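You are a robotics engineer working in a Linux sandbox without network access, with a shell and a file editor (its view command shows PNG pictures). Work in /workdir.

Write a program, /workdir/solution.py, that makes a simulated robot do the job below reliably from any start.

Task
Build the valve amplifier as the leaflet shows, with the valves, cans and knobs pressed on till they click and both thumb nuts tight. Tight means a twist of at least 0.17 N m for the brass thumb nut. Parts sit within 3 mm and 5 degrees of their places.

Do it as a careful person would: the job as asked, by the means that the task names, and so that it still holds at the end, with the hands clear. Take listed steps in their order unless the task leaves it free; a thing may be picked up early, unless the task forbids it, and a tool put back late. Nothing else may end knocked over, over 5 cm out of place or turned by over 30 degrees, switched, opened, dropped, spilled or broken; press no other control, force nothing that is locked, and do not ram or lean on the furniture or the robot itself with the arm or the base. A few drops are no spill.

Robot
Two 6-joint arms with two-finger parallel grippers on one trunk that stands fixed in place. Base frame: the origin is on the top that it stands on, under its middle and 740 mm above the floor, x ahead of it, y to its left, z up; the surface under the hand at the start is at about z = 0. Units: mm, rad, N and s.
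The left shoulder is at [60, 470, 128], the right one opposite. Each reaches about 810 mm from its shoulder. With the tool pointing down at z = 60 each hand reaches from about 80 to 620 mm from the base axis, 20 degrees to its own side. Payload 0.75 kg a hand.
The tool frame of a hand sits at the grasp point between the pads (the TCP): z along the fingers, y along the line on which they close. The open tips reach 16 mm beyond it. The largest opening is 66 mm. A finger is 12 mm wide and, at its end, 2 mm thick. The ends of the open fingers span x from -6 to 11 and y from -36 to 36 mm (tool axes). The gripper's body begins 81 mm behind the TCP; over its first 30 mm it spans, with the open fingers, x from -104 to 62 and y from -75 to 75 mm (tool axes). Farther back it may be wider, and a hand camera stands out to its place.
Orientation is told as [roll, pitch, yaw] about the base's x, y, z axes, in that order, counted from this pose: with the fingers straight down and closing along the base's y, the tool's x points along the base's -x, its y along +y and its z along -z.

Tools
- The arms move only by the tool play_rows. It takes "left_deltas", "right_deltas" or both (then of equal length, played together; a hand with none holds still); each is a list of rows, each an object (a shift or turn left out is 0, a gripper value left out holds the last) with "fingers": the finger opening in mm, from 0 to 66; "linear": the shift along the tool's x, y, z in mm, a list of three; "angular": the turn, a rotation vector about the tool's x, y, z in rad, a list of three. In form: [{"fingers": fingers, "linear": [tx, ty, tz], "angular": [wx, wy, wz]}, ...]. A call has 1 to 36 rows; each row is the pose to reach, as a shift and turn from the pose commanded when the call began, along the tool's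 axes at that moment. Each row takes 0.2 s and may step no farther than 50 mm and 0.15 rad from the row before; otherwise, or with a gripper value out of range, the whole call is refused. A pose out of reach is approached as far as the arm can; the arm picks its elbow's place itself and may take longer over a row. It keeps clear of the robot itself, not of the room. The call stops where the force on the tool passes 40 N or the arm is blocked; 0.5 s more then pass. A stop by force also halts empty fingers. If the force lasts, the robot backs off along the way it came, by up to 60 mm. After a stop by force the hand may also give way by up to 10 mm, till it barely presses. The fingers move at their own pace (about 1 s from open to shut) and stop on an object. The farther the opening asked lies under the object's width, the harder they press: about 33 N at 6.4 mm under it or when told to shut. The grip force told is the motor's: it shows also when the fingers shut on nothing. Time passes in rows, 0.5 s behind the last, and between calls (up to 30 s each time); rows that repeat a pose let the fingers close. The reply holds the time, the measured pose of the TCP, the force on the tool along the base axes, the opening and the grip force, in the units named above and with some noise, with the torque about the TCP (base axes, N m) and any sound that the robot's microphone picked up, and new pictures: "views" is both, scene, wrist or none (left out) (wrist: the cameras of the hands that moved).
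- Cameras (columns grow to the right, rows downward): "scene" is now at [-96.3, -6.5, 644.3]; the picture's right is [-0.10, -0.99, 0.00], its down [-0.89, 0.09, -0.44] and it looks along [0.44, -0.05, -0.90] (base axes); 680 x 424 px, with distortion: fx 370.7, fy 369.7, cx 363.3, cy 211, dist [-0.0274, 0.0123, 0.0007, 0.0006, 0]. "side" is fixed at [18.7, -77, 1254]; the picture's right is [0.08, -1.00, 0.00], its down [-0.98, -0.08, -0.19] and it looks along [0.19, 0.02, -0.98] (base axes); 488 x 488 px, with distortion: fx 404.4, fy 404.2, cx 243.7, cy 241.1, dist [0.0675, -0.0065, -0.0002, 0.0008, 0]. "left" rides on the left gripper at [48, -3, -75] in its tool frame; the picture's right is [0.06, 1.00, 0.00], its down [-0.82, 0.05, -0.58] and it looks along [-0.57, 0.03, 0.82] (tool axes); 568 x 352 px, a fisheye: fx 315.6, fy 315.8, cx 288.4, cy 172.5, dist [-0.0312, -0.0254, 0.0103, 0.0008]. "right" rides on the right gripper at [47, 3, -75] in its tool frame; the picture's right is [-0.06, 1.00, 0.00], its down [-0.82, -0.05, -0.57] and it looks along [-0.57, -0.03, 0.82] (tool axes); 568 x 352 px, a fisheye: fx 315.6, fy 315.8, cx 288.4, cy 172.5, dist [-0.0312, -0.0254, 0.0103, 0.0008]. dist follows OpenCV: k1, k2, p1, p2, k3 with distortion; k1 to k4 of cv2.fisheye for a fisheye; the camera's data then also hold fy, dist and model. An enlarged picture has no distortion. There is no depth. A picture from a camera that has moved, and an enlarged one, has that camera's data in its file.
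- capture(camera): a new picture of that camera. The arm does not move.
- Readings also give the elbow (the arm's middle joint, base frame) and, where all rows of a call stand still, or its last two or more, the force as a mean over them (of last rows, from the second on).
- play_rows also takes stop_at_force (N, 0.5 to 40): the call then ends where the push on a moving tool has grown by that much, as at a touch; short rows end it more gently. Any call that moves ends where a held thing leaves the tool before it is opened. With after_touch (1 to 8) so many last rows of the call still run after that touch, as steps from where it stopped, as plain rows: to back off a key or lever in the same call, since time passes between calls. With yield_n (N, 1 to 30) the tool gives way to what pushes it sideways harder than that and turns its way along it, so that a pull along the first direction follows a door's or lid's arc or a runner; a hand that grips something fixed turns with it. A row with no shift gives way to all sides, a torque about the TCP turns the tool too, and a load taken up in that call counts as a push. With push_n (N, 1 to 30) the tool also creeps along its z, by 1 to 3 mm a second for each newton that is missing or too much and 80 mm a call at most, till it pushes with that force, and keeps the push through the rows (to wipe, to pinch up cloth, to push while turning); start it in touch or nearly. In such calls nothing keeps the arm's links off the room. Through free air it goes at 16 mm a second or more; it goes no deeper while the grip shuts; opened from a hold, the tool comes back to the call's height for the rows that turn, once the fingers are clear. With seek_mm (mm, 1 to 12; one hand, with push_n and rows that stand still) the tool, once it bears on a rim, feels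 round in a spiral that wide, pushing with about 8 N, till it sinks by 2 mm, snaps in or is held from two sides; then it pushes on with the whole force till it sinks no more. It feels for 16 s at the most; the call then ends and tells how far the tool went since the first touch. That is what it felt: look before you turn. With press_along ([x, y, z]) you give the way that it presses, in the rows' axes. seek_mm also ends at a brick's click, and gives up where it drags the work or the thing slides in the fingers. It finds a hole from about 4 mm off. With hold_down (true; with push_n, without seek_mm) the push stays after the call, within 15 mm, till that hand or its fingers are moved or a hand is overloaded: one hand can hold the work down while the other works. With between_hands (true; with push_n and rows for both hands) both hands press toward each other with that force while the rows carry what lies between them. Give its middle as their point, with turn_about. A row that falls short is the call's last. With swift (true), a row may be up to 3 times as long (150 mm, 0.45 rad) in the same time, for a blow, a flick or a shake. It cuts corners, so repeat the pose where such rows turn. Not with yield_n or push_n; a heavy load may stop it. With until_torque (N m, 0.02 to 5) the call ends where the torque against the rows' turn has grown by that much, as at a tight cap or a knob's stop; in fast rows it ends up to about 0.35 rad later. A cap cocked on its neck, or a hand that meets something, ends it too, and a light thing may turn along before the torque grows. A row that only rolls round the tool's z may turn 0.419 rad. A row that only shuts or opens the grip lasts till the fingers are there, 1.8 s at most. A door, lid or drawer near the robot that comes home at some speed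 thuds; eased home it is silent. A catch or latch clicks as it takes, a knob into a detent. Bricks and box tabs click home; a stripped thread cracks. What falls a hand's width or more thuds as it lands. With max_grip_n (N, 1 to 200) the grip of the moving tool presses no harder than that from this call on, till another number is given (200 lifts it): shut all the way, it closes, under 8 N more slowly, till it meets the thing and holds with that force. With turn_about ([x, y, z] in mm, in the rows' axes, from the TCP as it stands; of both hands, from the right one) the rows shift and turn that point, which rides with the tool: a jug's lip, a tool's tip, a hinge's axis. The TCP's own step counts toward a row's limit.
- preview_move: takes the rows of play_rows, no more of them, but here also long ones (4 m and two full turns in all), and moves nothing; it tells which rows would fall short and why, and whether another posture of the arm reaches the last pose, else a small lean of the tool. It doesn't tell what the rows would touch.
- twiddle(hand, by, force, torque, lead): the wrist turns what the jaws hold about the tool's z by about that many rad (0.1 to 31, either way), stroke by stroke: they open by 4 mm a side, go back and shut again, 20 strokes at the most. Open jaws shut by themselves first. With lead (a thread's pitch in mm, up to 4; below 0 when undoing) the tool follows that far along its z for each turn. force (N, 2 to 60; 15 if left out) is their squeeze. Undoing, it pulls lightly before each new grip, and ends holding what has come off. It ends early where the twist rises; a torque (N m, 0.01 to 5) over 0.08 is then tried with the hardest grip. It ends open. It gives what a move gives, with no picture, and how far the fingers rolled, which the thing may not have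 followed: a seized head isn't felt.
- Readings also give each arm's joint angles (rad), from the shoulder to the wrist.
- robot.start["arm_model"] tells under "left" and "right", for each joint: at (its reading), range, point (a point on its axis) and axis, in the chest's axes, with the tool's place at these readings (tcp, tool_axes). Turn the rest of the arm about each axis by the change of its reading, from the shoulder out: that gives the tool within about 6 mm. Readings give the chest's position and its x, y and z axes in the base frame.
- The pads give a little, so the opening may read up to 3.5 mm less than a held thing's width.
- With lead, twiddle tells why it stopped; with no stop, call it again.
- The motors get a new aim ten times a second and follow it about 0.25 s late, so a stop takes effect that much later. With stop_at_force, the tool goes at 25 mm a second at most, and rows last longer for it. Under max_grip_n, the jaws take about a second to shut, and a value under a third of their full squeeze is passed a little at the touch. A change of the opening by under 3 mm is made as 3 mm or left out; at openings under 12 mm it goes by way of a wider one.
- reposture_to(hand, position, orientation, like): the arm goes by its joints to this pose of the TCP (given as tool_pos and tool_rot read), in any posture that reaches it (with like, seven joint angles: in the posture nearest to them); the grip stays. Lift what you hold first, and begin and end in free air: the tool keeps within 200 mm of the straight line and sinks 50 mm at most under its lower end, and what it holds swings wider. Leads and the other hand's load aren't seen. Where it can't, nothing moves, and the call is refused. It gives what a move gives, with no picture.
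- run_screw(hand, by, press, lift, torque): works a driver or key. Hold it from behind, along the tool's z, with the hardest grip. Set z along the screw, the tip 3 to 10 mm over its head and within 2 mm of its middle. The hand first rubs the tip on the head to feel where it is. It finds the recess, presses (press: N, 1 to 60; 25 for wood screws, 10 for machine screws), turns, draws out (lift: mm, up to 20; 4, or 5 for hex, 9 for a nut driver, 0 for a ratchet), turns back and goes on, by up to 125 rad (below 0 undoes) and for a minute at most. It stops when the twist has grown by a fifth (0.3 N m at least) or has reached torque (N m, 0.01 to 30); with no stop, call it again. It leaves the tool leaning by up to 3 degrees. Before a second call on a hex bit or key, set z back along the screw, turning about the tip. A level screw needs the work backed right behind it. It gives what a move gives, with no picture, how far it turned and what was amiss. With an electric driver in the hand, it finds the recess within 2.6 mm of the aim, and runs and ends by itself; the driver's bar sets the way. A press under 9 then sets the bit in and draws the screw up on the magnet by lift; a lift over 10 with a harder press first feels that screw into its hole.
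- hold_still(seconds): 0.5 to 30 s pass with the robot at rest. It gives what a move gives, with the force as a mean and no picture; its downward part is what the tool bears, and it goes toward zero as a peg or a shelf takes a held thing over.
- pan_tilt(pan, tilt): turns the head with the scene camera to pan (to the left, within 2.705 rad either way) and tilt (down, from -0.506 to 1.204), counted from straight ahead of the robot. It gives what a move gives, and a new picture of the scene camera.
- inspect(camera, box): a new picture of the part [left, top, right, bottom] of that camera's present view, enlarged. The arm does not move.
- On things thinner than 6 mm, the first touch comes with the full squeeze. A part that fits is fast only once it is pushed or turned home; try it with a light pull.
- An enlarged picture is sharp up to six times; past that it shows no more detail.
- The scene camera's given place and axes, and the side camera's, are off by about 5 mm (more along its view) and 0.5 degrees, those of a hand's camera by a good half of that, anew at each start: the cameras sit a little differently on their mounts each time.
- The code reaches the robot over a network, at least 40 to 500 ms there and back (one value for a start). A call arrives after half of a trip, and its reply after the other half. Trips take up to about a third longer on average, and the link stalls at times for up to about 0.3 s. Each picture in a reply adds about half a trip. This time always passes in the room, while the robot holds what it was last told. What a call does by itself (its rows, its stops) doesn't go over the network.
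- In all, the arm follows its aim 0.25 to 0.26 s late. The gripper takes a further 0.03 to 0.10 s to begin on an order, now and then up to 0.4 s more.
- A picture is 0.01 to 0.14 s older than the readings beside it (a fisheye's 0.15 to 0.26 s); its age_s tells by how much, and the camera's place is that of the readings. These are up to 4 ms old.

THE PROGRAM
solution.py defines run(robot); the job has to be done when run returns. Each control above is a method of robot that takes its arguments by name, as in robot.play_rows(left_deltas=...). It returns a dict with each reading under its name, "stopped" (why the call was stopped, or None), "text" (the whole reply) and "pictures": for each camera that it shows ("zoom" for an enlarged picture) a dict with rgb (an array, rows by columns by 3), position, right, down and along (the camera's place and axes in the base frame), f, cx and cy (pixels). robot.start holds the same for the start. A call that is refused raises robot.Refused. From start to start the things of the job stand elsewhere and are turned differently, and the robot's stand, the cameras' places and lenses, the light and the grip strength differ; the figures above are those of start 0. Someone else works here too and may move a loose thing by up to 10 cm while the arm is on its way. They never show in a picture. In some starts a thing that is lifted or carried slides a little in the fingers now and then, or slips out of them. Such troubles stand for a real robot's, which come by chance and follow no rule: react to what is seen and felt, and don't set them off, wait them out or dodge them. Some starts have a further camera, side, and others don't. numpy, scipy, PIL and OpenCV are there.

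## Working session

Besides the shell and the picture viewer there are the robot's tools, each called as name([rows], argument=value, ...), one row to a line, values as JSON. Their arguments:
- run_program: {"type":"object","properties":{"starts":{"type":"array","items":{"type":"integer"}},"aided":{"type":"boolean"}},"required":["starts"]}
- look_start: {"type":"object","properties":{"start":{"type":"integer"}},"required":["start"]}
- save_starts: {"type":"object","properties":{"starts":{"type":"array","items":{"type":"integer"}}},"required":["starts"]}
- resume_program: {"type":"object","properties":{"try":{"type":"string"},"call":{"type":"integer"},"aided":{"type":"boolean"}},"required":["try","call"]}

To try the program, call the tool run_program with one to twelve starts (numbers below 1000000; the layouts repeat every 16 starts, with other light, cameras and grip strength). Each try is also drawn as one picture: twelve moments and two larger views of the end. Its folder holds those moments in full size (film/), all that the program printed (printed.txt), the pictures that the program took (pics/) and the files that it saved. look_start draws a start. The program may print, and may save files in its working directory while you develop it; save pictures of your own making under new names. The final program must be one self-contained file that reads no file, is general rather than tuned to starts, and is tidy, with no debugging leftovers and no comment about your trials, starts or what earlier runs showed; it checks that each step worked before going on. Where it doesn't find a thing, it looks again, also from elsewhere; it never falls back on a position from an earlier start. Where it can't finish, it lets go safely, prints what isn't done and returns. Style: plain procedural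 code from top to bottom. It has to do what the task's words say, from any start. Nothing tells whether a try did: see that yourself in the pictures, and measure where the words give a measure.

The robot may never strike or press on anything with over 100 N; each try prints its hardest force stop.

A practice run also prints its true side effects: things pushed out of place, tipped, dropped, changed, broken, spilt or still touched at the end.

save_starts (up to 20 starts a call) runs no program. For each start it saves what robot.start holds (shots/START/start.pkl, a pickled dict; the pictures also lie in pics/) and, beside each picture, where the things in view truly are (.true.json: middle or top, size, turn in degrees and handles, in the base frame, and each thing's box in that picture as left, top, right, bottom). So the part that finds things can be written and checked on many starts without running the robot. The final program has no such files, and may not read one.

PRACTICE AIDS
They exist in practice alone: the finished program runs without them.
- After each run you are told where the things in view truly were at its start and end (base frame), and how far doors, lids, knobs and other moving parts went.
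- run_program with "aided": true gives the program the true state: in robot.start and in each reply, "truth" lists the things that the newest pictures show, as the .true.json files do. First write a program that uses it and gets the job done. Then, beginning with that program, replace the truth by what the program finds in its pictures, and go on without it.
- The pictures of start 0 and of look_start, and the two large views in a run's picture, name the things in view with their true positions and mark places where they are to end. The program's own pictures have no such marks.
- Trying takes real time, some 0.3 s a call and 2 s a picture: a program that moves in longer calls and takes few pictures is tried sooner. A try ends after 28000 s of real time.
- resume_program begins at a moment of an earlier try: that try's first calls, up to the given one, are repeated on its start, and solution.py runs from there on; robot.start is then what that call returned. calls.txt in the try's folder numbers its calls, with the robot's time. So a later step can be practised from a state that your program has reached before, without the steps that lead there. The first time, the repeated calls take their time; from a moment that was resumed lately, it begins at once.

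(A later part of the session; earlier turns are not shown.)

```bash
cd /workdir && cat src/44_shapes.py src/46_fit.py 
```

```text
# ---------------------------------------------------------------- what the parts look like

ANY, RED, YELLOW, BLUE, BLACK, COPPER, BRASS, GREY, PAPER, DARK = range(10)
# Each colour's log(red / green), log(blue / green) and log(brightness) against the chassis's
# plate: the middles, then the spreads.
COLOURS = {RED: ((0.9, 0.06, -1.0), (0.4, 0.2, 0.9)), YELLOW: ((0.12, -1.15, -0.6), (0.15, 0.55, 0.9)),
           BLUE: ((-0.38, 0.75, -0.85), (0.28, 0.33, 0.9)), BLACK: ((-0.06, 0.12, -1.7), (0.25, 0.25, 0.75)),
           COPPER: ((0.42, -0.27, -0.85), (0.2, 0.2, 0.9)), BRASS: ((0.21, -0.92, -1.0), (0.13, 0.35, 1.3)),
           GREY: ((-0.07, 0.15, -0.4), (0.13, 0.13, 1.2)), PAPER: ((0, 0.05, 0.05), (0.12, 0.2, 0.35)),
           DARK: ((0.2, -0.2, -2.2), (1.5, 1.5, 1.0))}
UP, UNDER = (0, 0, 1), (0, 0, -1)


def piece(points, colour=ANY, weight=1.0, facing=None, solid=False):
    """A convex piece of a thing. A flat one shows only from the side that it is facing."""
    return Record(points=np.asarray(points, float), colour=colour, weight=weight, facing=facing, solid=solid)


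def disc(radius, z, x=0.0, y=0.0):
    return circle(radius, z, around(32)) + (x, y, 0)


def drum(radius, low, high, rounding=0.0):
    bends = np.linspace(0, np.pi / 2, 5 if rounding else 1)
    return np.concatenate([disc(radius, low)] + [disc(radius - rounding * (1 - np.cos(a)), high - rounding * (1 - np.sin(a)))
                                                 for a in bends])


def rounded_block(half, rounding):
    ball = unit(np.array([p for p in np.ndindex(3, 3, 3) if p != (1, 1, 1)]) - 1.0)
    return (cube((0, 0, half[2]), np.subtract(half, rounding))[:, None] + rounding * ball).reshape(-1, 3)


def part_kind(name, shape, half, height, mark, sign, grip, width=None, plugs_in=False, most_tilt=np.pi):
    """A part is looked for by its `sign`: a colour at the point `mark`, or rings of these radii on its top, above that point.
    For fitting it is held from above at the height `grip`, where it is `width` wide."""
    return Record(name=name, shape=shape, half=np.broadcast_to(half, 2), is_round=np.isscalar(half), height=height,
                  mark=np.array(mark, float), sign=sign, grip=grip, width=width or 2 * np.min(half), plugs_in=plugs_in,
                  most_tilt=most_tilt, corners=np.concatenate([part.points for part in shape]))


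def plug():
    return [piece(drum(9.3, 2, 13), ANY, 0.4), piece(drum(4, 0, 13), ANY, 0.4)]


def valve(name, colour, radius, height):
    glass = radius - 0.9
    dome = np.concatenate([disc((glass - 2.2) * np.cos(a), height - 8.7 + 4.8 * np.sin(a)) for a in np.linspace(-1.3, 1.3, 7)])
    shape = [piece(drum(radius, 13, 31.5, 0.8), colour, 1.6, solid=True), piece(drum(glass, 31.5, height, 7.5), ANY, 0.5),
             piece(disc(radius, 13), colour, 0.5, UNDER), piece(disc(radius - 0.5, 31.5), ANY, 0.5, UP), piece(dome, ANY, 0.5, solid=True),
             *(piece(disc(glass - 0.7, z), ANY, 0.4, solid=True) for z in (36, height - 15.5))] + plug()
    return part_kind(name, shape, radius, height, (0, 0, 22), colour, height - 12, 2 * glass, plugs_in=True)


def tube(radius, bore, low, high, colour, inside):
    return [piece(drum(radius, low, high), colour), piece(disc(radius, high), colour, 1.0, UP),
            piece(disc(bore, high), inside, 1.0 + 4 / bore, UP), piece(disc(bore, 0), inside, 1.0, UNDER)]


RECTIFIER = valve("rectifier valve", BLACK, 16, 99)
POWER_VALVE = valve("power valve", RED, 15.5, 89)
INPUT_VALVE = valve("input valve", YELLOW, 14.5, 69)
CAN = part_kind("capacitor can", [piece(drum(15, 13, 71, 1.5), BLUE, solid=True), piece(disc(12, 71), GREY, 0.7, UP)] + plug(),
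                15, 71, (0, 0, 38), BLUE, 59, plugs_in=True)
SHIELD = part_kind("valve shield", tube(20, 17.7, 0, 66, COPPER, ANY), 20, 66, (0, 0, 22), COPPER, 60, most_tilt=np.pi / 2)
SPACER = part_kind("guard spacer", tube(10, 2.9, 0, 52, GREY, DARK), 10, 52, (0, 0, 26), (2.9, 10), 48, most_tilt=np.pi / 2)
NUT = part_kind(
    "thumb nut",
    [piece(drum(12.2, 5, 14, 0.6), BRASS, solid=True), piece(disc(11.7, 14), BRASS, 0.7, UP), piece(disc(2.75, 14), ANY, 2.0, UP),
     piece(drum(6.3, 0, 5), BRASS, 0.7), piece(disc(11.7, 5), BRASS, 0.7, UNDER), piece(disc(2.75, 0), ANY, 2.0, UNDER)],
    12.2, 14, (0, 0, 12), BRASS, 19)
KNOB = part_kind("knob", [piece(drum(13.7, 0, 18, 1.0), BLACK), piece(disc(12.2, 18), GREY, 1.0, UP)], 13.7, 18, (0, 0, 18), (12.2,), 19)
TRANSFORMER = part_kind(
    "output transformer",
    [piece(rounded_block((26, 23, 25), 4), BLACK), piece(cube((0, 0, 50), (26, 10, 0)), GREY, 1.0, UP),
     *(piece(cube((side * 26, 0, 35), (0, 10, 15)), GREY, 0.7, (side, 0, 0)) for side in (-1, 1))],
    (26, 23), 50, (0, 0, 15), BLACK, 42)
GUARD = part_kind(
    "valve guard",
    [piece(cube((0, 0, 5), (156, 28, 0)), GREY, 0.6, UP),
     *(piece(disc(radius, 5, side * x), ANY, 1.0, UP) for radius, x in ((21.4, 30), (17.9, 88), (3, 143)) for side in (-1, 1))],
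    (156, 28), 5, (30, 0, 5), (21.4,), 8, most_tilt=0.3)
KINDS = (TRANSFORMER, RECTIFIER, CAN, POWER_VALVE, INPUT_VALVE, SHIELD, SPACER, GUARD, NUT, KNOB)
LEAFLET_HALF, LEAFLET_SLANT, LEAFLET_LEAN = 214, 292, 0.61
GUARD_REST_Z = 16.0

# The chassis's frame lies on the table under its middle, x along it and y towards its back.
CHASSIS_HALF = (172, 100)
PLATE_Z, SOCKET_Z, STUD_TOP, SHAFT_TOP = 45.0, 59.5, 114.0, 58.0
FRONT_ROW, BACK_ROW = -8, 62
SOCKETS = np.array([(x, FRONT_ROW, SOCKET_Z) for x in (-88, -30, 30, 88)] + [(x, BACK_ROW, SOCKET_Z) for x in (-52, 0, 52)])
PIN_HOLES = np.concatenate([socket + circle(8.73, 0, around(8)) for socket in SOCKETS])
DIAL_DOTS = np.concatenate([circle(18.77, PLATE_Z, np.radians(np.linspace(-45, 225, 11))) + (x, -71.1, 0)
                            for x in (-49.4, 49.4)])
DOTS = np.concatenate([PIN_HOLES, DIAL_DOTS])


def pair(kind, x, y, z):
    return [(kind, shift(side * x, y, z)) for side in (-1, 1)]


# The leaflet's steps in their order: each part's kind and its seat on the chassis.
STEPS = (pair(TRANSFORMER, 119, 61, PLATE_Z) + [(RECTIFIER, shift(0, BACK_ROW, 46.5))] + pair(CAN, 52, BACK_ROW, 46.5)
         + pair(POWER_VALVE, 88, FRONT_ROW, 46.5) + pair(INPUT_VALVE, 30, FRONT_ROW, 46.5) + pair(SHIELD, 30, FRONT_ROW, PLATE_Z)
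         + pair(SPACER, 143, FRONT_ROW, PLATE_Z) + [(GUARD, shift(0, FRONT_ROW, 97))] + pair(NUT, 143, FRONT_ROW, 102)
         + pair(KNOB, 50, -72, 47.5))


# ---------------------------------------------------------------- fitting shapes to pictures

DIRECTIONS = 12


def tint_of(rgb):
    red, green, blue = np.log(np.moveaxis(rgb, -1, 0) + np.float32(0.04))
    return np.stack([red - green, blue - green, (red + green + blue) / 3], -1)


def patch(view, points, detail):
    """The part of a view round these points, at most `detail` pixels a mm, as edge and colour maps."""
    pixels = project(view, points)
    size = view.rgb.shape[1::-1]
    low, high = np.clip(pixels.min(0), 0, size).astype(int), np.clip(pixels.max(0) + 1, 0, size).astype(int)
    scale = pixels_per_mm(view, np.mean(points, 0))
    shrink = min(1.0, detail / scale)
    if (high - low).min() * shrink < 8:
        return None
    crop = view.rgb[low[1]:high[1], low[0]:high[0]]
    rgb = cv2.resize(np.float32(crop / S.white[view.camera]), None, fx=shrink, fy=shrink, interpolation=cv2.INTER_AREA)
    smooth = cv2.GaussianBlur(rgb, (0, 0), 0.9)
    down, across = np.gradient(smooth, axis=(0, 1))
    xx, xy, yy = (across * across).sum(-1), (across * down).sum(-1), (down * down).sum(-1)
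    slopes = np.array([np.sqrt(abs(xx * c * c + 2 * xy * c * s + yy * s * s))
                       for c, s, _ in circle(1, 0, around(DIRECTIONS) / 2).astype(np.float32)])
    edges = np.maximum(slopes - np.roll(slopes, DIRECTIONS // 2, 0) - 0.004, 0)
    edges *= cv2.erode(np.uint8(rgb.any(-1)), np.ones((7, 7)))
    part = Record(camera=view.camera, pose=view.pose, f=view.f * shrink, centre=(view.centre - low + 0.5) * shrink - 0.5,
                  scale=scale * shrink, edges=edges / (edges + 0.012), tint=tint_of(smooth))
    part.covers = [silhouette(part, points) for points in view.hidden_by]
    return part


def likeness(tint, colour):
    """From 0 to 1: how well these tints match a colour."""
    if colour == ANY:
        return np.ones(tint.shape[:-1], np.float32)
    middle, spread = np.float32(COLOURS[colour])
    return 1 / (1 + (((tint - middle) / spread) ** 2).sum(-1) ** 2)


def hull_of(pixels):
    return cv2.convexHull(np.float32(pixels), returnPoints=False)[:, 0]


def silhouette(view, points):
    pixels = project(view, points)
    return pixels[hull_of(pixels)]


def sides_of(corners):
    return np.concatenate([corners[1:], corners[:1]]) - corners


def within(pixels, corners, margin=0.0):
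    """Which pixels lie inside a convex hull by more than the margin."""
    inward = unit(sides_of(corners))[:, ::-1] * (-1, 1)
    return (inward @ pixels.T - (corners * inward).sum(1)[:, None]).min(0) > margin


def outline(view, pieces, pose, spacing=2.5):
    """Points on the edges that a thing shows, with each one's inward direction in the picture."""
    eye = apply(inverse(pose), view.pose[:3, 3])
    shown = []
    for part in pieces:
        middle = part.points.mean(0)
        if part.facing is None or unit(eye - middle) @ part.facing > 0.12:
            pixels = project(view, apply(pose, part.points))
            ring = hull_of(pixels)
            shown.append((part, length(eye - middle), part.points[ring], pixels[ring]))
    rows = [np.zeros((0, 8))]
    for part, far, corners, pixels in shown:
        sides = sides_of(pixels)
        marks = np.append(0, length(sides).cumsum())
        count = int(marks[-1] * far / view.f / spacing) + 4
        at = (np.arange(count) + 0.5) * marks[-1] / count
        side = np.searchsorted(marks, at) - 1
        share = ((at - marks[side]) / np.diff(marks)[side])[:, None]
        rows.append(np.column_stack([corners[side] + share * sides_of(corners)[side], unit(sides[side])[:, ::-1] * (-1, 1),
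                                     np.full((count, 3), (part.colour, part.weight, far))]))
    rows = np.concatenate(rows)
    seen = project(view, apply(pose, rows[:, :3]))
    clear = ((seen > 2) & (seen < np.array(view.tint.shape[1::-1]) - 3)).all(1)
    for far, cover in [(-1, cover) for cover in view.covers] + [(far, pixels) for part, far, _, pixels in shown if part.solid]:
        clear &= (rows[:, 7] <= far) | ~within(seen, cover, -1.0)
    rows = rows[clear]
    return Record(points=rows[:, :3], inward=rows[:, 3:5], colours=rows[:, 5].astype(int), weights=rows[:, 6],
                  direction=np.round(heading(rows[:, 3:5]) * DIRECTIONS / np.pi).astype(int) % DIRECTIONS)


def inset(view):
    """How many pixels inside an edge its colour is read."""
    return 1.6 + 0.3 * view.scale


def nearest_pixel(image, pixels):
    height, width = image.shape[:2]
    return np.clip((pixels[..., 1] + 0.5).astype(int), 0, height - 1), np.clip((pixels[..., 0] + 0.5).astype(int), 0, width - 1)


def rough_scores(view, pieces, pose, shifts):
    """How well a pose fits a picture after each of many shifts, give or take a millimetre or two."""
    if not hasattr(view, "wide_edges"):
        view.wide_edges = np.array([cv2.blur(cv2.dilate(e, np.ones((3, 3))), (3, 3)) for e in view.edges])
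        view.likeness = np.array([likeness(view.tint, colour) for colour in range(len(COLOURS) + 1)])
    line = outline(view, pieces, pose, 4.0)
    back = inverse(view.pose)
    local = np.float32(apply(back @ pose, line.points)) + np.float32(shifts @ back[:3, :3].T)[:, None]
    pixels = local[..., :2] * (np.float32(view.f) / np.maximum(local[..., 2:], 1)) + np.float32(view.centre)
    edge = view.wide_edges[(line.direction, *nearest_pixel(view.tint, pixels))]
    colour = view.likeness[(line.colours, *nearest_pixel(view.tint, pixels + np.float32((inset(view) + 1) * line.inward)))]
    return (edge * (0.2 + 0.8 * colour)) @ line.weights / (line.weights.sum() + 3)


def edge_offsets(view, line, pose, reach):
    """For each outline point: how far inward the matching edge lies, and how sure that is."""
    steps = np.arange(-int(3 * reach) - 2, int(3 * reach) + 3)
    pixels = project(view, apply(pose, line.points))[:, None] + steps[:, None] * line.inward[:, None]
    layers = np.broadcast_to(line.direction[:, None], pixels.shape[:2])
    edge = ndimage.map_coordinates(view.edges, [layers, pixels[..., 1], pixels[..., 0]], order=1)
    before, here, after = edge[:, :-2], edge[:, 1:-1], edge[:, 2:]
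    offsets = steps[1:-1] + np.clip(0.5 * (after - before) / np.maximum(2 * here - before - after, 1e-6), -0.5, 0.5)
    sure = here * (here > before) * (here >= after) * np.exp(-0.5 * (offsets / reach) ** 2)
    tint = view.tint[nearest_pixel(view.tint, pixels[:, 1:-1] + inset(view) * line.inward[:, None])]
    for colour in np.unique(line.colours):
        sure[line.colours == colour] *= 0.2 + 0.8 * likeness(tint[line.colours == colour], colour)
    return (sure ** 2 * offsets).sum(1) / ((sure ** 2).sum(1) + 1e-9), sure.max(1, initial=0)


def refine(views, pieces, start, pivot, doubt, reaches=(2.0, 1.5, 1.0, 0.7, 0.5, 0.3, 0.3)):
    """Fit a pose to the edges in these patches. Gives it with a score from 0 to 1 for each patch.

    `doubt` tells how far the pose may be off: a shift and a turn in the frame `pivot`."""
    change, pose, local = np.zeros(6), start, inverse(pivot) @ start
    for reach in reaches:
        nudged = pivot @ np.array([from_vector(change + d) for d in np.diag([1e-3] * 6)]) @ local
        normal, pull, scores = np.diag(np.power(doubt, -2.0)), -change * np.power(doubt, -2.0), []
        for view in views:
            line = outline(view, pieces, pose)
            spread = max(reach * view.scale, 0.9)
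            offsets, sure = edge_offsets(view, line, pose, spread)
            moves = project(view, apply(nudged, line.points)) - project(view, apply(pose, line.points))
            slopes = (moves * line.inward).sum(-1) / 1e-3
            weights = sure * line.weights / spread ** 2
            normal, pull = normal + (slopes * weights) @ slopes.T, pull + slopes @ (weights * offsets)
            scores.append(sure @ line.weights / (line.weights.sum() + 5))
        change = change + np.linalg.solve(normal, pull)
        pose = pivot @ from_vector(change) @ local
    return pose, np.array(scores)
```

```bash
cd /workdir && cat src/48_world.py src/50_calibrate.py
```

```text
# ---------------------------------------------------------------- what is in the way

def solid(pose, half, low, high, rounding=0.0):
    """An upright box in a frame, its corners rounded; fully rounded it is a cylinder."""
    return Record(inverse=inverse(pose @ shift(z=(low + high) / 2)), rounding=rounding,
                  half=np.append(np.broadcast_to(half, 2), (high - low) / 2))


def from_corner(a, b):
    """The distance from a corner for these gaps to its two sides; below zero inside it."""
    return np.hypot(np.maximum(a, 0), np.maximum(b, 0)) + np.minimum(np.maximum(a, b), 0)


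def distance(points, solids, beyond=60.0):
    """From each point to the nearest solid, below zero inside it, and `beyond` at the most."""
    nearest = np.full(points.size // 3, beyond, np.float32)
    columns = np.array([*points.reshape(-1, 3).T, np.ones_like(nearest)], np.float32)
    for thing in solids:
        gaps = abs(np.float32(thing.inverse[:3]) @ columns) - np.float32(thing.half[:, None])
        near = np.flatnonzero(gaps.max(0) < nearest)
        x, y, z = gaps[:, near]
        nearest[near] = np.minimum(nearest[near], from_corner(from_corner(x + thing.rounding, y + thing.rounding) - thing.rounding, z))
    return nearest.reshape(points.shape[:-1])


def part_solid(kind, pose):
    return solid(pose, kind.half, 0, kind.height, kind.half[0] if kind.is_round else 0)


def post_solids():
    return [solid(np.eye(4), 58, 0, 50, 58), solid(shift(-10), 42, 0, 700, 42)]


def fixed_solids():
    """The chassis, the robot's post and the feet of its arms."""
    solids = [solid(S.chassis, CHASSIS_HALF, 0, PLATE_Z + 2), *post_solids()]
    for hand in (LEFT, RIGHT):
        foot = shift(*SHOULDER[hand][:2])
        solids += [solid(foot, 110, 0, 72, 110), solid(foot, 65, 0, 170, 65)]
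    return solids


def room_solids():
    """The wall behind the table, the neighbours' work on both sides, and the leaflet."""
    solids = [solid(shift(835), (100, 2000), 0, 2000), solid(shift(700, 640), (180, 200), 0, 250),
              solid(shift(700, -880), (180, 200), 0, 250)]
    if S.leaflet is not None:
        solids.append(solid(S.leaflet @ shift(5), (5, LEAFLET_HALF), 0, LEAFLET_SLANT))
    return solids


def chassis_solids():
    """What stands on the chassis."""
    solids = [solid(S.chassis @ shift(x, y), 17, 0, SOCKET_Z, 17) for x, y, _ in SOCKETS]
    solids += [solid(S.chassis @ shift(x, FRONT_ROW), 3, 0, STUD_TOP, 3) for x in (-143, 143)]
    solids += [solid(S.chassis @ shift(x, -72), 4, 0, SHAFT_TOP, 4) for x in (-50, 50)]
    return solids + [part_solid(kind, S.chassis @ seat) for kind, seat in S.fitted]


def obstacles(leave_out=None):
    """All that is known to be in the way; before the survey, anything may stand anywhere on the table."""
    if not S.loose and not S.fitted:
        return [*post_solids(), solid(shift(400), (400, 900), 0, 120), solid(shift(700), (110, 900), 0, 250)]
    loose = [part_solid(part.kind, part.pose) for part in S.loose if part is not leave_out]
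    return fixed_solids() + room_solids() + chassis_solids() + loose


# The gripper's rail, its camera and the bracket behind, as middles and half sizes in the tool frame.
HAND_BOXES = (((1, 0, -89), (22, 75, 12)), ((49, 0, -87), (13, 22, 13)), ((-79, 0, -118), (25, 25, 22)),
              ((-20, 0, -120), (60, 30, 22)))
BODY = np.concatenate([middle + half * (2 * np.array(list(np.ndindex(3, 1 + half[1] // 11, 2))) / (2, half[1] // 11, 1) - 1)
                       for middle, half in HAND_BOXES])
WRIST, WRIST_RADIUS = np.array([(0, 0, -150), (0, 0, -200)]), 48
TIP = 16.0


def finger_points(width, rises=(0, 4, 9, 15, 22, 30, 40, 52, 65, 78, 92)):
    """Points on each of the two fingers, at these distances from their tips."""
    return np.array([[(across * min(6 + 0.3 * rise, 27), side * (width / 2 + out * min(2 + 0.37 * rise, 26)), TIP - rise)
                      for rise in rises for across in (-1, 0, 1) for out in (0, 1)] for side in (-1, 1)])


def part_points(kind):
    rim = disc(kind.half[0], 0)[::4] if kind.is_round else grid(-kind.half, kind.half, kind.half / (kind.half // 20 + 1)).reshape(-1, 3)
    return np.concatenate([rim + (0, 0, z) for z in np.linspace(0, kind.height, kind.height // 20 + 2)])


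def hand_hulls(camera):
    """The convex pieces of the hands that may hide things from a camera."""
    hulls = []
    for hand in (LEFT, RIGHT) if camera == SCENE else (camera,):
        boxes = [cube(middle, half) for middle, half in HAND_BOXES if camera == SCENE]
        hulls += [apply(tool_now(hand), points) for points in (*finger_points(opening(hand), (0, 60)), *boxes)]
    return hulls


def hand_solids(tool, width):
    fingers = [solid(tool @ shift(y=side * (width / 2 + thick / 2)), (half, thick / 2), TIP - rise, TIP - rise + 16)
               for side in (-1, 1) for rise in (16, 32, 48, 64, 80) for half, thick in [(6 + 0.3 * rise, 2 + 0.37 * rise)]]
    boxes = [solid(tool @ shift(*middle), half[:2], -half[2], half[2]) for middle, half in HAND_BOXES]
    return fingers + boxes + [solid(tool, WRIST_RADIUS, -250, -110, WRIST_RADIUS)]


def other_hand(hand):
    other = other_than(hand)
    held, tool = S.arms[other].held, tool_now(other)
    return hand_solids(tool, opening(other)) + ([part_solid(held.kind, tool @ held.pose)] if held else [])


def room_for_hand(tools, width, solids):
    """How near the hand comes to these solids at each tool pose; its body has to keep farther off."""
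    body, wrist = apply(tools, BODY), apply(tools, WRIST)
    return np.minimum.reduce([distance(apply(tools, finger_points(width).reshape(-1, 3)), solids).min(-1),
                              np.minimum(distance(body, solids), body[..., 2] - 20).min(-1) - 6,
                              np.minimum(distance(wrist, solids, 120.0), wrist[..., 2] - 20).min(-1) - WRIST_RADIUS])


def room_on_the_way(hand, tools, solids):
    """Like room_for_hand, with what the hand carries, and keeping above things that may have been moved."""
    held = S.arms[hand].held
    points = finger_points(opening(hand), (0,)).reshape(-1, 3)
    if held:
        points = np.concatenate([points, apply(held.pose, part_points(held.kind))])
    points = apply(tools, points)
    return np.minimum(room_for_hand(tools, opening(hand), solids), np.minimum(distance(points, solids), points[..., 2] - 42).min(-1))


def raised(hand, motors, level, swing):
    """These motor angles with the tool brought up to a level: straight up, or by swinging the shoulder."""
    tool = tool_pose(hand, motors)
    rise = max(level - tool[2, 3], 0)
    straight = motors_for(hand, shift(z=rise) @ tool)
    if not swing and joint_room(straight) > 0:
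        return straight
    wrist = links(hand, motors)[1][:3, 3] - SHOULDER[hand]
    return motors - min(rise / length(wrist), max(np.arctan2(length(wrist[:2]), wrist[2]) - 0.4, 0)) * np.eye(6)[1]


def ways_between(hand, here, goal):
    """Lists of postures from one to another, the plainest first, each with what it costs in mm of room."""
    yield [here, here, goal, goal], 0.0
    for level, swing in itertools.product(range(90, 370, 25), (False, True)):
        yield [here, raised(hand, here, level, swing), raised(hand, goal, level, swing), goal], 0.03 * level
    random = np.random.default_rng(S.attempts)
    for level in random.uniform(90, 300, 120):
        up, down = raised(hand, here, level, False), raised(hand, goal, level, False)
        aside = np.clip(up + random.uniform(0, 1, 6) * (down - up) + random.normal(0, 0.25, 6), LOWEST, HIGHEST)
        yield [here, up, aside, down, goal], 14.0


def travel(hand, goal, **options):
    """Go to these motor angles on the plainest way that keeps clear of everything known."""
    if joint_room(goal) < -0.15:
        raise Trouble("the place is out of reach")
    if abs(S.arms[hand].lag - USUAL_LAG).max() > 0.02:  # more than friction explains: the robot may have changed a command
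        S.arms[hand].lag, S.arms[hand].aim_known = USUAL_LAG, False
    reset_aim(hand)
    here, solids = S.arms[hand].goal, obstacles() + other_hand(hand)
    ends = room_on_the_way(hand, tool_pose(hand, np.array([here, goal])), solids)
    best = Record(cost=np.inf)
    for way, cost in ways_between(hand, here, goal):
        if best.cost <= cost:
            break
        tools = tool_pose(hand, np.concatenate([np.linspace(a, b, 14) for a, b in zip(way, way[1:])]))
        room = room_on_the_way(hand, tools, solids)
        from_ends = length(tools[:, :3, 3] - tools[[0, -1], None, :3, 3])
        wanted = np.minimum((ends[:, None] + 0.3 * from_ends).min(0), 30) - 2
        touch = max((np.minimum(wanted - 20, 0) - room).max(), 0)
        cost += max((wanted - room).max(), 0) + 5 * touch
        if cost < best.cost:
            best = Record(cost=cost, touch=touch, waypoints=way[1:])
    note("  travel", hand, tool_pose(hand, goal)[:3, 3], "cost", best.cost, "touch", best.touch, len(best.waypoints), ends)  # dev
    if best.touch > 0 or ends[1] < -8:
        raise Trouble("there is no clear way for the hand")
    if not follow(hand, [*best.waypoints, goal], 30.0 if S.arms[hand].held else 45.0, **options):
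        raise Trouble("the hand was stopped on its way")


def park(hand):
    if abs(S.arms[hand].goal - PARKED).max() > 0.01:
        travel(hand, PARKED)


def approach(hand, pose, **options):
    """Travel to a pose in free air and settle there."""
    travel(hand, motors_for(hand, pose) - RUN_UP, **options)
    settle(hand, pose)


# ---------------------------------------------------------------- calibration

def dark_spots(view, scale):
    """Round dark spots on a light ground, as rows of column, row and diameter in mm."""
    grey = view.rgb.astype(np.float32).mean(-1)
    kernel = cv2.getStructuringElement(cv2.MORPH_ELLIPSE, (int(14 * scale) | 1,) * 2)
    ground = cv2.morphologyEx(cv2.GaussianBlur(grey, (0, 0), 0.7), cv2.MORPH_CLOSE, kernel)
    depth = 1 - grey / np.maximum(ground, 1)
    labels, _ = ndimage.label((depth > 0.28) & (ground > 0.5 * np.percentile(grey, 95)))
    spots = []
    for label, box in enumerate(ndimage.find_objects(labels), 1):
        box = tuple(slice(max(0, side.start - 2), side.stop + 2) for side in box)
        inside = labels[box] == label
        area = inside.sum()
        if area < 3:
            continue
        narrow, wide = np.linalg.eigvalsh(np.cov(np.nonzero(inside)) + np.eye(2) / 12)
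        if wide < 4 * narrow and (area < 12 or area > 0.85 * 4 * np.pi * np.sqrt(narrow * wide)):
            row, column = ndimage.center_of_mass(np.clip(depth[box] - 0.12, 0, 0.3) * ndimage.binary_dilation(inside))
            spots.append((column + box[1].start, row + box[0].start, 2 * np.sqrt(area / np.pi) / scale))
    return np.array(spots).reshape(-1, 3)


def match_sockets(view, spots):
    """The chassis's pose as this view has it, and which spots are which sockets' bores."""
    bores = spots[(spots[:, 2] > 5) & (spots[:, 2] < 14), :2]
    seen = on_level(view, bores, SOCKET_Z) @ (1, 1j, 0)
    pattern = SOCKETS @ (1, 1j, 0)
    best = (4.2, None)
    for a, b in ((0, 3), (0, 6), (3, 4), (1, 6), (2, 4)):
        factors = (seen[:, None] - seen) / (pattern[a] - pattern[b])
        for i, j in zip(*np.nonzero(abs(abs(factors) - 1) < 0.2)):
            placed = seen[j] + factors[i, j] * (pattern - pattern[b])
            gaps = abs(placed[:, None] - seen)
            score = np.exp(-(gaps.min(1) / 9) ** 2).sum()
            if score > best[0]:
                best = (score, (gaps, seen[j] - factors[i, j] * pattern[b], np.angle(factors[i, j])))
    if best[1] is None:
        raise Trouble("the chassis's sockets were not seen")
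    gaps, middle, yaw = best[1]
    near = gaps.min(1) < 9
    return shift(middle.real, middle.imag) @ turn(Z, yaw), SOCKETS[near], bores[gaps.argmin(1)[near]]


def sight_chassis(view):
    """The camera's true pose, from the dots on the empty chassis, with the dots and their pixels."""
    scale = pixels_per_mm(view, apply(S.chassis, SOCKETS.mean(0)))
    spots = dark_spots(view, scale)
    _, points, pixels = match_sockets(view, spots)
    small = spots[spots[:, 2] < 5, :2]
    change = np.zeros(6)

    def misses(v):
        seen = project(view, apply(S.chassis, points), view.pose @ from_vector(v))
        return np.concatenate([(seen - pixels).ravel() / 0.3, v[:3] / 20, v[3:] / 0.08])

    for allowed in (2.5, 1.5, 0.7, None):
        change = least_squares(misses, change, loss="soft_l1", x_scale="jac").x
        if allowed is None:
            return view.pose @ from_vector(change), apply(S.chassis, points), pixels
        gaps = length(project(view, apply(S.chassis, DOTS), view.pose @ from_vector(change))[:, None] - small)
        near = gaps.min(1, initial=np.inf) < allowed * scale
        if near.sum() < 25:
            raise Trouble("too few of the chassis's dots were seen")
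        points, pixels = DOTS[near], small[gaps.argmin(1)[near]]


# How far the joints' zeros, the arm's base and the camera's mount may be off.
ERROR_SIZES = np.array([0.07] * 6 + [10, 10, 5, 0.01, 0.01, 0.001] + [3, 3, 3, 0.005, 0.005, 0.005])


def set_errors(hand, errors):
    arm = S.arms[hand]
    arm.offsets = errors[:6]
    arm.base = shift(*SHOULDER[hand]) @ from_vector(errors[6:12]) @ inverse(shift(*SHOULDER[hand]))
    arm.mount = arm.given_mount @ from_vector(errors[12:])


def fit_arm(hand, sightings):
    """Fit the arm's errors to its camera's views of the chassis; gives each view's typical miss in mm."""
    def misses(scaled):
        set_errors(hand, scaled * ERROR_SIZES)
        return [(project(view, points, camera_pose(hand, view.given)) - pixels).ravel() / pixels_per_mm(view, points[0])
                for view, points, pixels in sightings]

    result = least_squares(lambda scaled: np.concatenate([*misses(scaled), 0.15 * scaled]), np.zeros(len(ERROR_SIZES)),
                           diff_step=1e-4, max_nfev=15)
    return np.array([np.sqrt(np.mean(miss ** 2)) for miss in misses(result.x)])


def calibration_postures(hand, count):
    """Postures, high above the table, whose views of the chassis tell most about the arm's errors."""
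    random = np.random.default_rng(S.attempts)
    middle = apply(S.chassis, (0, 0, SOCKET_Z))
    tries = 4000
    cameras = (shift(*middle) @ turn(Z, random.uniform(-np.pi, np.pi, tries)) @ turn(Y, random.uniform(0, 0.9, tries))
               @ shift(z=random.uniform(220, 450, tries)) @ DOWN @ turn(Z, random.uniform(-np.pi, np.pi, tries))
               @ turn(X, -0.17))
    tools = cameras @ inverse(S.arms[hand].mount)
    postures = motors_for(hand, tools)
    body = apply(tools, cube((-20, 0, -60), (85, 75, 80)))
    safe = (body[..., 2].min(1) > 170) & (body[..., 0].max(1) < 500) & (length(body[..., :2]).min(1) > 170)
    postures = postures[safe & (joint_room(postures) > 0.08) & (abs(postures[:, 3]) < 1.4) & (stretch(hand, postures) > 180)][:150]
    marks = apply(S.chassis, SOCKETS)

    def directions(errors):
        set_errors(hand, errors)
        local = apply(inverse(tool_pose(hand, postures) @ S.arms[hand].mount), marks)
        return (local[..., :2] / local[..., 2:]).reshape(len(postures), -1) / 2e-4

    slopes = np.stack([directions(e) - directions(-e) for e in np.diag(ERROR_SIZES * 0.01)], -1) / 0.02
    set_errors(hand, 0 * ERROR_SIZES)
    gains, known, chosen = np.swapaxes(slopes, 1, 2) @ slopes, np.eye(len(ERROR_SIZES)), []
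    for _ in range(min(count, len(postures))):
        chosen.append(np.linalg.slogdet(known + gains)[1].argmax())
        known, gains[chosen[-1]] = known + gains[chosen[-1]], 0
    return sorted(postures[chosen], key=lambda q: q[5])


def plate_colour(view):
    """The colour that a camera gives the chassis's plate; all other colours are judged against it."""
    marks = apply(S.chassis, [(x, y, PLATE_Z) for x in range(-100, 101, 5) for y in (-87, -47, 23)])
    return np.median(view.rgb[nearest_pixel(view.rgb, project(view, marks))], 0)


def calibrate_arm(hand):
    sightings, misses = [], np.array([np.inf])
    for posture in calibration_postures(hand, 9):
        try:
            travel(hand, posture)
            view = look(hand, apply(S.chassis, cube((0, -5, 47), (125, 105, 7))))
            sightings.append((view, *sight_chassis(view)[1:]))
        except Trouble:
            continue
        S.arms[hand].mount_readings.append(inverse(read_pose(hand)) @ view.given)
        S.arms[hand].given_mount = from_vector(to_vector(np.array(S.arms[hand].mount_readings)).mean(0))
        misses = fit_arm(hand, sightings)
    while len(sightings) > 7 and misses.max() > 0.55:
        del sightings[misses.argmax()]
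        misses = fit_arm(hand, sightings)
    park(hand)
    note("calibrated", hand, len(sightings), misses, np.degrees(S.arms[hand].offsets), to_vector(S.arms[hand].base))  # dev
    if len(sightings) < 6 or misses.mean() > 0.5 + 0.2 * S.attempts:
        raise Trouble(f"the {hand} arm could not be calibrated")
    for view, _, _ in sightings:
        view.pose = camera_pose(hand, view.given)
    S.white[hand] = np.median([plate_colour(view) for view, _, _ in sightings], 0)


def look_at_chassis():
    return look(SCENE, apply(S.chassis, cube((0, -5, 47), (110, 95, 7))))


def follow_chassis():
    """Bring the chassis's pose up to date from the dots round its dials, in case it has been pushed."""
    view = look_at_chassis()
    spots = dark_spots(view, pixels_per_mm(view, S.chassis[:3, 3]))
    seen = cKDTree(apply(inverse(S.chassis), on_level(view, spots[spots[:, 2] < 5, :2], PLATE_Z)))

    def gaps(changes):
        x, y, yaw = np.transpose(changes)
        return seen.query(apply(shift(x, y) @ turn(Z, yaw / 100), DIAL_DOTS), distance_upper_bound=2.0)[0].clip(0, 2)

    changes = np.array(list(itertools.product(range(-25, 26), range(-25, 26), np.arange(-12, 12.1, 1.5))))
    change = least_squares(gaps, changes[gaps(changes).sum(1).argmin()], loss="cauchy", f_scale=0.5).x
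    note("chassis", change, (gaps(change) < 0.7).sum(), (gaps(0 * change) < 0.7).sum())  # dev
    if (gaps(change) < 0.7).sum() >= 14 and length(change) > 1:
        S.chassis = S.chassis @ shift(*change[:2]) @ turn(Z, change[2] / 100)


def calibrate():
    """Find the chassis, then bring the scene camera and both arms into line with it."""
    S.scene_pose = given_pose(act("pan_tilt", pan=-0.1, tilt=0.98)["pictures"][SCENE])
    view = panorama(WORK_AREA)
    S.chassis = match_sockets(view, dark_spots(view, pixels_per_mm(view, (300, -100, 50))))[0]
    view = look_at_chassis()
    S.scene_pose = view.pose = sight_chassis(view)[0]
    S.white = {SCENE: plate_colour(view)}
    for hand in (RIGHT, LEFT):
        calibrate_arm(hand)
```

```bash
cd /workdir && cat src/55_find.py
```

```text
# ---------------------------------------------------------------- finding the parts

LEAFLET = [piece(cube((0, 0, LEAFLET_SLANT / 2), (0, LEAFLET_HALF, LEAFLET_SLANT / 2)), PAPER)]
TABLE_LOW, TABLE_HIGH = np.array([-50, -620]), np.array([720, 440])
ANY_FACE, ANY_TILT = np.linspace(0, np.pi, 3), np.linspace(0, np.pi, 13)
WIDE_OPEN = 66.0
SHEEN = "the sheen of a metal rod"


def colours_at(view, points):
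    pixels = np.float32(project(view, points))
    return np.float32(cv2.remap(view.rgb, pixels[..., 0], pixels[..., 1], cv2.INTER_LINEAR) / S.white[view.camera])


def lowest(kind, poses):
    return apply(poses, kind.corners)[..., 2].min(-1)


def middle_of(kind, pose):
    return apply(pose, (0, 0, kind.height / 2))


def body_height(kind):
    """How far up a part the middle of its main piece is."""
    heights = kind.shape[0].points[:, 2]
    return (heights.min() + heights.max()) / 2


def attitudes(kind, tilts):
    """Poses of a part at these angles from upright, each with its mark over the origin and its lowest point level with it."""
    poses = []
    for tilt in tilts[tilts < kind.most_tilt + 0.01]:
        headings = max(round(36 * np.sin(tilt)), 1) if kind.is_round else 120 if kind is GUARD else 28
        for spin in (0, np.pi / 2) if kind is TRANSFORMER and np.sin(tilt) > 0.01 else (0,):
            poses += list(turn(Z, around(headings)) @ turn(Y, tilt) @ turn(Z, spin))
    poses = np.array(poses)
    return shift(*-apply(poses, kind.mark).T[:2], -lowest(kind, poses)) @ poses


def outside_chassis(point):
    return (abs(apply(inverse(S.chassis), point)[:2]) - CHASSIS_HALF).max()


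def levels_near(point, step):
    """The heights at which a fallen part may have come to rest here."""
    outside = outside_chassis(point)
    return np.arange(PLATE_Z if outside < -25 else 0, 135 if outside < 25 else 35, step)


def patches(views, box, detail):
    return [p for p in (patch(view, box, detail) for view in views) if p]


def streaks_in(view, pose, radius, heights):
    """From 0 to 1: how much of this piece of a lying part is streaked along its axis, as by pins or by a sheen."""
    points = np.concatenate([disc(share * radius, z) for share in (0.3, 0.65, 1) for z in heights])
    along = np.diff(project(view, apply(pose, [(0, 0, 0), (0, 0, 10)])), axis=0)[0]
    across = round((heading(along) / np.pi + 0.5) * DIRECTIONS) % DIRECTIONS
    return view.edges[across][nearest_pixel(view.tint, project(view, apply(pose, points)))].mean()


def fit_resting(views, kind, pose):
    """The part at rest that these views show near a pose; one view cannot tell its height or slope.

    Its score tells how clear its edges are, its evidence also how many of them there are."""
    middle, free = middle_of(kind, pose), 0.1 if len(views) == 1 else 1.0
    slope = (0.01 if abs(pose[2, 2]) > 0.999 else 0.2) * free
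    close = patches(views, apply(pose, cube((0, 0, kind.height / 2), (*kind.half + 20, kind.height / 2 + 20))), 4.0)
    fitted, scores = refine(close, kind.shape, pose, shift(*middle), (10, 10, 5 * free ** 2, slope, slope, 0.3))
    if kind.is_round:
        fitted = fitted @ turn(Z, -to_vector(inverse(pose) @ fitted)[5])
    lying = abs(fitted[2, 2]) < 0.85
    if kind is SPACER and lying:  # only its sheen tells it from other grey things
        sheen = sum(streaks_in(view, fitted, 6.5, range(6, 47, 5)) for view in close) / len(views)
        scores = scores * np.interp(sheen, (0.1, 0.5), (0.3, 1.2))
    pins = sum(streaks_in(view, fitted, 6, (4, 7, 10)) for view in close) if kind.plugs_in and lying else 0.0
    evidence = (scores - 0.2) @ [outline(view, kind.shape, fitted).weights.sum() for view in close]
    sunk = max(-2 - lowest(kind, fitted), 0)
    return Record(kind=kind, pose=fitted, score=scores.sum() / len(views), evidence=evidence - 8 * sunk, pins=pins)


def look_alikes(kind, pose):
    """The other poses in which a part's body fills much the same space."""
    middle = shift(z=body_height(kind))
    turns = [frame(axes, 0) for axes in Rotation.create_group("O").as_matrix()] if kind is TRANSFORMER else [DOWN]
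    return [pose @ middle @ other @ inverse(middle) for other in turns if other[1, :3].sum() > 0 and kind.most_tilt == np.pi]


def guesses(views, kind, mark_at, reach, tilts, levels):
    """Roughly fitting poses, with their scores, of a part whose mark the first view shows within reach of a point."""
    pixel, size = project(views[0], mark_at), length(kind.corners - kind.mark).max() + reach + 6
    ends = on_level(views[0], pixel, min(levels)), on_level(views[0], pixel, max(levels) + kind.height)
    wide = patches(views, np.concatenate([cube(end, (size, size, 0)) for end in ends]), 1.3)
    offsets = grid((-reach, -reach), (reach, reach), 2.0 if reach < 20 else 2.5).reshape(-1, 3)
    tried = []
    for rest in attitudes(kind, tilts) if wide else ():
        height = apply(rest, kind.mark)[2]
        centres = np.array([on_level(views[0], pixel, level + height) for level in levels]) - (0, 0, height)
        shifts = (centres[:, None] + offsets).reshape(-1, 3)
        scores = sum(rough_scores(view, kind.shape, shift(*centres.mean(0)) @ rest, shifts - centres.mean(0)) for view in wide)
        tried.append((scores.max(), shift(*shifts[scores.argmax()]) @ rest))
    return sorted(tried, key=lambda t: -t[0])


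def signs(view, sign, size, z):
    """The points at height z where a colour, a set of rings or a rod's sheen shows best."""
    points = grid(TABLE_LOW, TABLE_HIGH, 1.0, z)
    rgb = cv2.GaussianBlur(colours_at(view, points), (0, 0), 0.8)
    along_x, along_y = np.gradient(rgb.mean(-1))

    def edges(c, s):
        edge = np.maximum(abs(along_x * c + along_y * s) - abs(along_y * c - along_x * s) - 0.002, 0)
        return edge / (edge + 0.01)

    ways = circle(1, 0, around(24))[:, :2].astype(np.float32)
    if isinstance(sign, tuple):
        votes = sum(np.roll(edges(c, s), (-round(radius * c), -round(radius * s)), (0, 1)) for c, s in ways for radius in sign)
        votes = votes / (24 * len(sign))
    elif sign == SHEEN:
        x, y = np.mgrid[-24:25, -24:25]
        rods = [np.float32((abs(x * c + y * s) < 7) & (abs(y * c - x * s) < 23)) for c, s in ways[:12]]
        grey = likeness(tint_of(rgb), GREY)
        votes = np.max([cv2.filter2D(edges(*way) * grey, -1, rod / rod.sum()) for way, rod in zip(ways, rods)], 0)
    else:
        votes = cv2.GaussianBlur(likeness(tint_of(rgb), sign) * rgb.any(-1), (0, 0), 0.4 * size)
    peaks = (votes == ndimage.maximum_filter(votes, 19)) & (votes > 0.15)
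    return points[peaks][np.argsort(-votes[peaks])]


def behind_fixtures(view, points):
    """Which of these points are seen on the chassis, the leaflet or the robot rather than on the table."""
    pixels = project(view, points)
    hidden = distance(on_level(view, pixels, PLATE_Z), fixed_solids()) < -4
    covers = [apply(S.chassis @ seat, part_points(kind)) for kind, seat in S.fitted]
    for cover in covers + ([] if S.leaflet is None else [apply(S.leaflet, LEAFLET[0].points)]):
        hidden |= within(pixels, silhouette(view, cover), 4.0)
    return hidden


def overlap(view, a, b):
    """Whether two finds are seen in much the same place."""
    return any(within(project(view, apply(p.pose, [p.kind.mark, (0, 0, p.kind.height / 2)])),
                      silhouette(view, apply(q.pose, part_points(q.kind))), 3.0).any() for p, q in ((a, b), (b, a)))


def distinct(view, parts):
    """These finds, the best first, without those that repeat a better one."""
    kept = []
    for part in sorted(parts, key=lambda p: -p.score):
        if not any(overlap(view, part, other) for other in kept):
            kept.append(part)
    return kept


def is_free(kind, pose):
    """Whether a part could be here, going by what has been fitted."""
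    fitted = [part_solid(other, S.chassis @ seat) for other, seat in S.fitted if not (other.plugs_in and kind in (SHIELD, GUARD))]
    return distance(middle_of(kind, pose)[None], fitted)[0] > 0


def finds(view, kind, rough):
    """The parts that these rough guesses turn out to be. Places where a closer look showed none count for less."""
    rough = [pose for _, pose in sorted(rough, key=lambda g: -g[0]) if is_free(kind, pose)]
    parts = [fit_resting([view], kind, pose) for pose in rough[:20]]
    for part in parts:
        part.score -= 0.08 * sum(length((middle_of(kind, part.pose) - place)[:2]) < 25 for name, place in S.mistaken if name == kind.name)
    return distinct(view, [part for part in parts if part.score > 0.25])


def usual_marks(view, kind, level):
    """Where the marks of parts may be that stand or lie at this level in their usual way."""
    height = kind.height if isinstance(kind.sign, tuple) else kind.mark[2]
    return signs(view, kind.sign, kind.half.min(), level + height) + (0, 0, kind.mark[2] - height)


def detect(view, kind):
    """The parts of a kind that stand or lie on the table in their usual way."""
    level = GUARD_REST_Z if kind is GUARD else 0.0
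    tilts = ANY_FACE[:2 if kind.plugs_in or kind is SHIELD else 1]
    reach = 4 if isinstance(kind.sign, tuple) else 2 * round(0.35 * kind.half.max()) + 4
    marks = usual_marks(view, kind, level)
    marks = marks[~behind_fixtures(view, marks)][:18]
    return finds(view, kind, [guess for at in marks for guess in guesses([view], kind, at, reach, tilts, [level])[:3]])


def detect_fallen(view, kind, spot):
    """The parts of a kind round a spot, whichever way they lie and on whatever."""
    marks = [] if kind is GUARD else list(signs(view, SHEEN if kind is SPACER else kind.shape[0].colour, kind.half.min(), spot[2] + 15)[:10])
    if isinstance(kind.sign, tuple):
        marks += list(usual_marks(view, kind, spot[2])[:3])
    return finds(view, kind, [guess for at in marks for guess in guesses([view], kind, at, 20, ANY_TILT, levels_near(at, 28))[:4]])


def find_leaflet(view):
    """The frame of the leaflet's foot, with z running up the sheet; None where none is seen."""
    wide = patch(view, cube((600, -100, 100), (180, 480, 100)), 0.45)
    offsets = grid((-100, -48), (100, 48), 4.0).reshape(-1, 3)
    tried = []
    for y, yaw in itertools.product(range(-300, 200, 100), np.arange(-0.15, 0.16, 0.025)):
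        pose = shift(540, y) @ turn(Z, yaw) @ turn(Y, LEAFLET_LEAN)
        scores = rough_scores(wide, LEAFLET, pose, offsets)
        tried.append((scores.max(), shift(*offsets[scores.argmax()]) @ pose))
    score, pose = max(tried, key=lambda t: t[0])
    note("leaflet", score, pose[:2, 3], heading(pose[:2, 0]))  # dev
    return pose if score > 0.3 else None


def known(kind):
    return [part for part in S.loose if part.kind is kind]


def still_to_fit(kind):
    return sum(other is kind for other, _ in STEPS[len(S.fitted):])


def forget(part):
    S.loose = [other for other in S.loose if other is not part]


def survey():
    """Look over the whole table for the loose parts; those that are hidden from the head are kept as they were."""
    for hand in (LEFT, RIGHT):
        park(hand)
    follow_chassis()
    view = panorama(WORK_AREA)
    S.table_tint = np.median(tint_of(colours_at(view, grid((100, -500), (520, 330), 10))), (0, 1))
    if S.leaflet is None:
        S.leaflet = find_leaflet(view)
    hidden = [part for part in S.loose if behind_fixtures(view, apply(part.pose, part_points(part.kind))).any()]
    S.loose = [part for kind in KINDS if still_to_fit(kind) for part in
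               distinct(view, detect(view, kind) + [old for old in hidden if old.kind is kind])[:still_to_fit(kind)]]
    note("survey", [(p.kind.name[:9], middle_of(p.kind, p.pose).round().astype(int).tolist(), round(float(p.score), 2)) for p in S.loose])  # dev


def viewpoint(hand, point, slant, far, solids, across=(0, 0, 0)):
    """Motor angles from which the hand's camera sees a point at about this slant, if possible from across a direction."""
    random, tries = np.random.default_rng(S.attempts), 2500
    slants = abs(slant + random.normal(0, 0.25, tries))
    cameras = (shift(*point) @ turn(Z, random.uniform(-np.pi, np.pi, tries)) @ turn(Y, slants) @ shift(z=far) @ DOWN
               @ turn(Z, random.uniform(-np.pi, np.pi, tries)))
    tools = cameras @ turn(X, -0.17) @ inverse(S.arms[hand].mount)
    motors = motors_for(hand, tools)
    usable = joint_room(motors) > 0.03
    ways, tools, motors = -cameras[usable, :3, 2], tools[usable], motors[usable]
    sight = distance(point + ways[:, None] * np.arange(21, far, 12.0)[:, None], solids).min(-1)
    room = room_for_hand(tools, WIDE_OPEN, solids)
    cost = (1.5 * abs(slants[usable] - slant) + 0.5 * abs(ways @ across) + 0.05 * abs(motors - S.arms[hand].goal).sum(1)
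            + 0.03 * np.maximum(18 - sight, 0) + 0.01 * np.maximum(160 - stretch(hand, motors), 0))
    if not (room > 22).any():
        raise Trouble(f"the {hand} hand has no room to look at the place")
    return motors[np.where(room > 22, cost, np.inf).argmin()]


def look_from(hand, motors):
    park(other_than(hand))
    travel(hand, motors, fingers=WIDE_OPEN)
    set_fingers(hand, WIDE_OPEN)


def look_at_part(camera, kind, pose, margin=22):
    points = apply(pose, part_points(kind))
    return look(camera, np.concatenate([points + step for step in cube((0, 0, 0), (margin, margin, 0))[::2]]))


def examine(hand, part):
    """Look at a loose part from above and from the side, and bring its pose up to date; where it is gone, forget it."""
    kind, middle, views = part.kind, middle_of(part.kind, part.pose), []
    for slant in (0, 0.7):
        look_from(hand, viewpoint(hand, middle, slant, 190 + 0.8 * kind.half.max(), obstacles(part), part.pose[:3, 2] * (1, 1, 0)))
        views.append(look_at_part(hand, kind, part.pose, 35))
    fits, mark = [fit_resting(views, kind, part.pose)], apply(part.pose, kind.mark)
    for reach, tilts, levels, count in ((14, ANY_FACE, [max(lowest(kind, part.pose), 0)], 4), (20, ANY_TILT, levels_near(middle, 11), 12)):
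        fits += [fit_resting(views, kind, pose) for _, pose in guesses(views, kind, mark, reach, tilts, levels)[:count]]
        best = max(fits, key=lambda fit: (is_free(kind, fit.pose), fit.evidence))
        if best.score > 0.42:
            break
    fits = [best] + [fit_resting(views, kind, pose) for pose in look_alikes(kind, best.pose)]
    best = max(fits, key=lambda fit: fit.evidence + 15 * fit.pins)
    note("examined", kind.name, best.score, best.evidence, len(fits), middle_of(kind, best.pose), middle_of(kind, best.pose) - middle, best.pose[:3, 2]); seen("examine", views, kind, best.pose)  # dev
    if best.score < 0.3 or not is_free(kind, best.pose):
        forget(part)
        S.mistaken.append((kind.name, middle))
        raise Trouble(f"the {kind.name} is not where it was thought to be")
    part.pose, part.score = best.pose, best.score
    return views


def nearer_hand(point):
    return LEFT if point[1] > -30 else RIGHT


def confirm(part):
    """Examine a part with the nearer hand, or else the other one. Tells whether it is there."""
    nearer = nearer_hand(part.pose[:3, 3])
    for hand in (nearer, other_than(nearer)):
        if any(other is part for other in S.loose):
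            with contextlib.suppress(Trouble):
                return bool(examine(hand, part))
    return False


def search(kind):
    """Look for one more part with the hands' cameras: first round the place where it was lost, then all over the table."""
    spots = np.concatenate([S.lost_at[None] * (1, 1, 0), grid((-40, -560), (660, 420), 140).reshape(-1, 3)])
    away = length((spots - S.lost_at)[:, :2])
    for slant, index in sorted(itertools.product((0, 0.5), range(len(spots))), key=lambda v: away[v[1]] + 400 * v[0]):
        spot = spots[index] + (0, 0, levels_near(spots[index], 28)[0])
        hand = nearer_hand(spot)
        if away[index] > SEARCH_LIMIT[0] - 400 * slant: break  # dev
        with contextlib.suppress(Trouble):
            look_from(hand, viewpoint(hand, spot, slant, 330, obstacles()))
            view = look(hand, cube(spot, (105, 105, 0)))
            parts = detect_fallen(view, kind, spot)
            note("search", spot, slant, [(middle_of(kind, p.pose).round().tolist(), round(float(p.score), 2)) for p in parts]); seen("search", [view], kind, parts[0].pose if parts else shift(*spot))  # dev
            for part in [part for part in parts if not any(overlap(view, part, other) for other in known(kind))][:2]:
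                S.loose.append(part)
                if confirm(part):
                    return
                forget(part)
    raise Hopeless(f"the {kind.name} was not found anywhere")


def find_again(kind):
    """Make sure where all loose parts of a kind are."""
    survey()
    for part in known(kind):
        confirm(part)
    while len(known(kind)) < still_to_fit(kind):
        search(kind)
```

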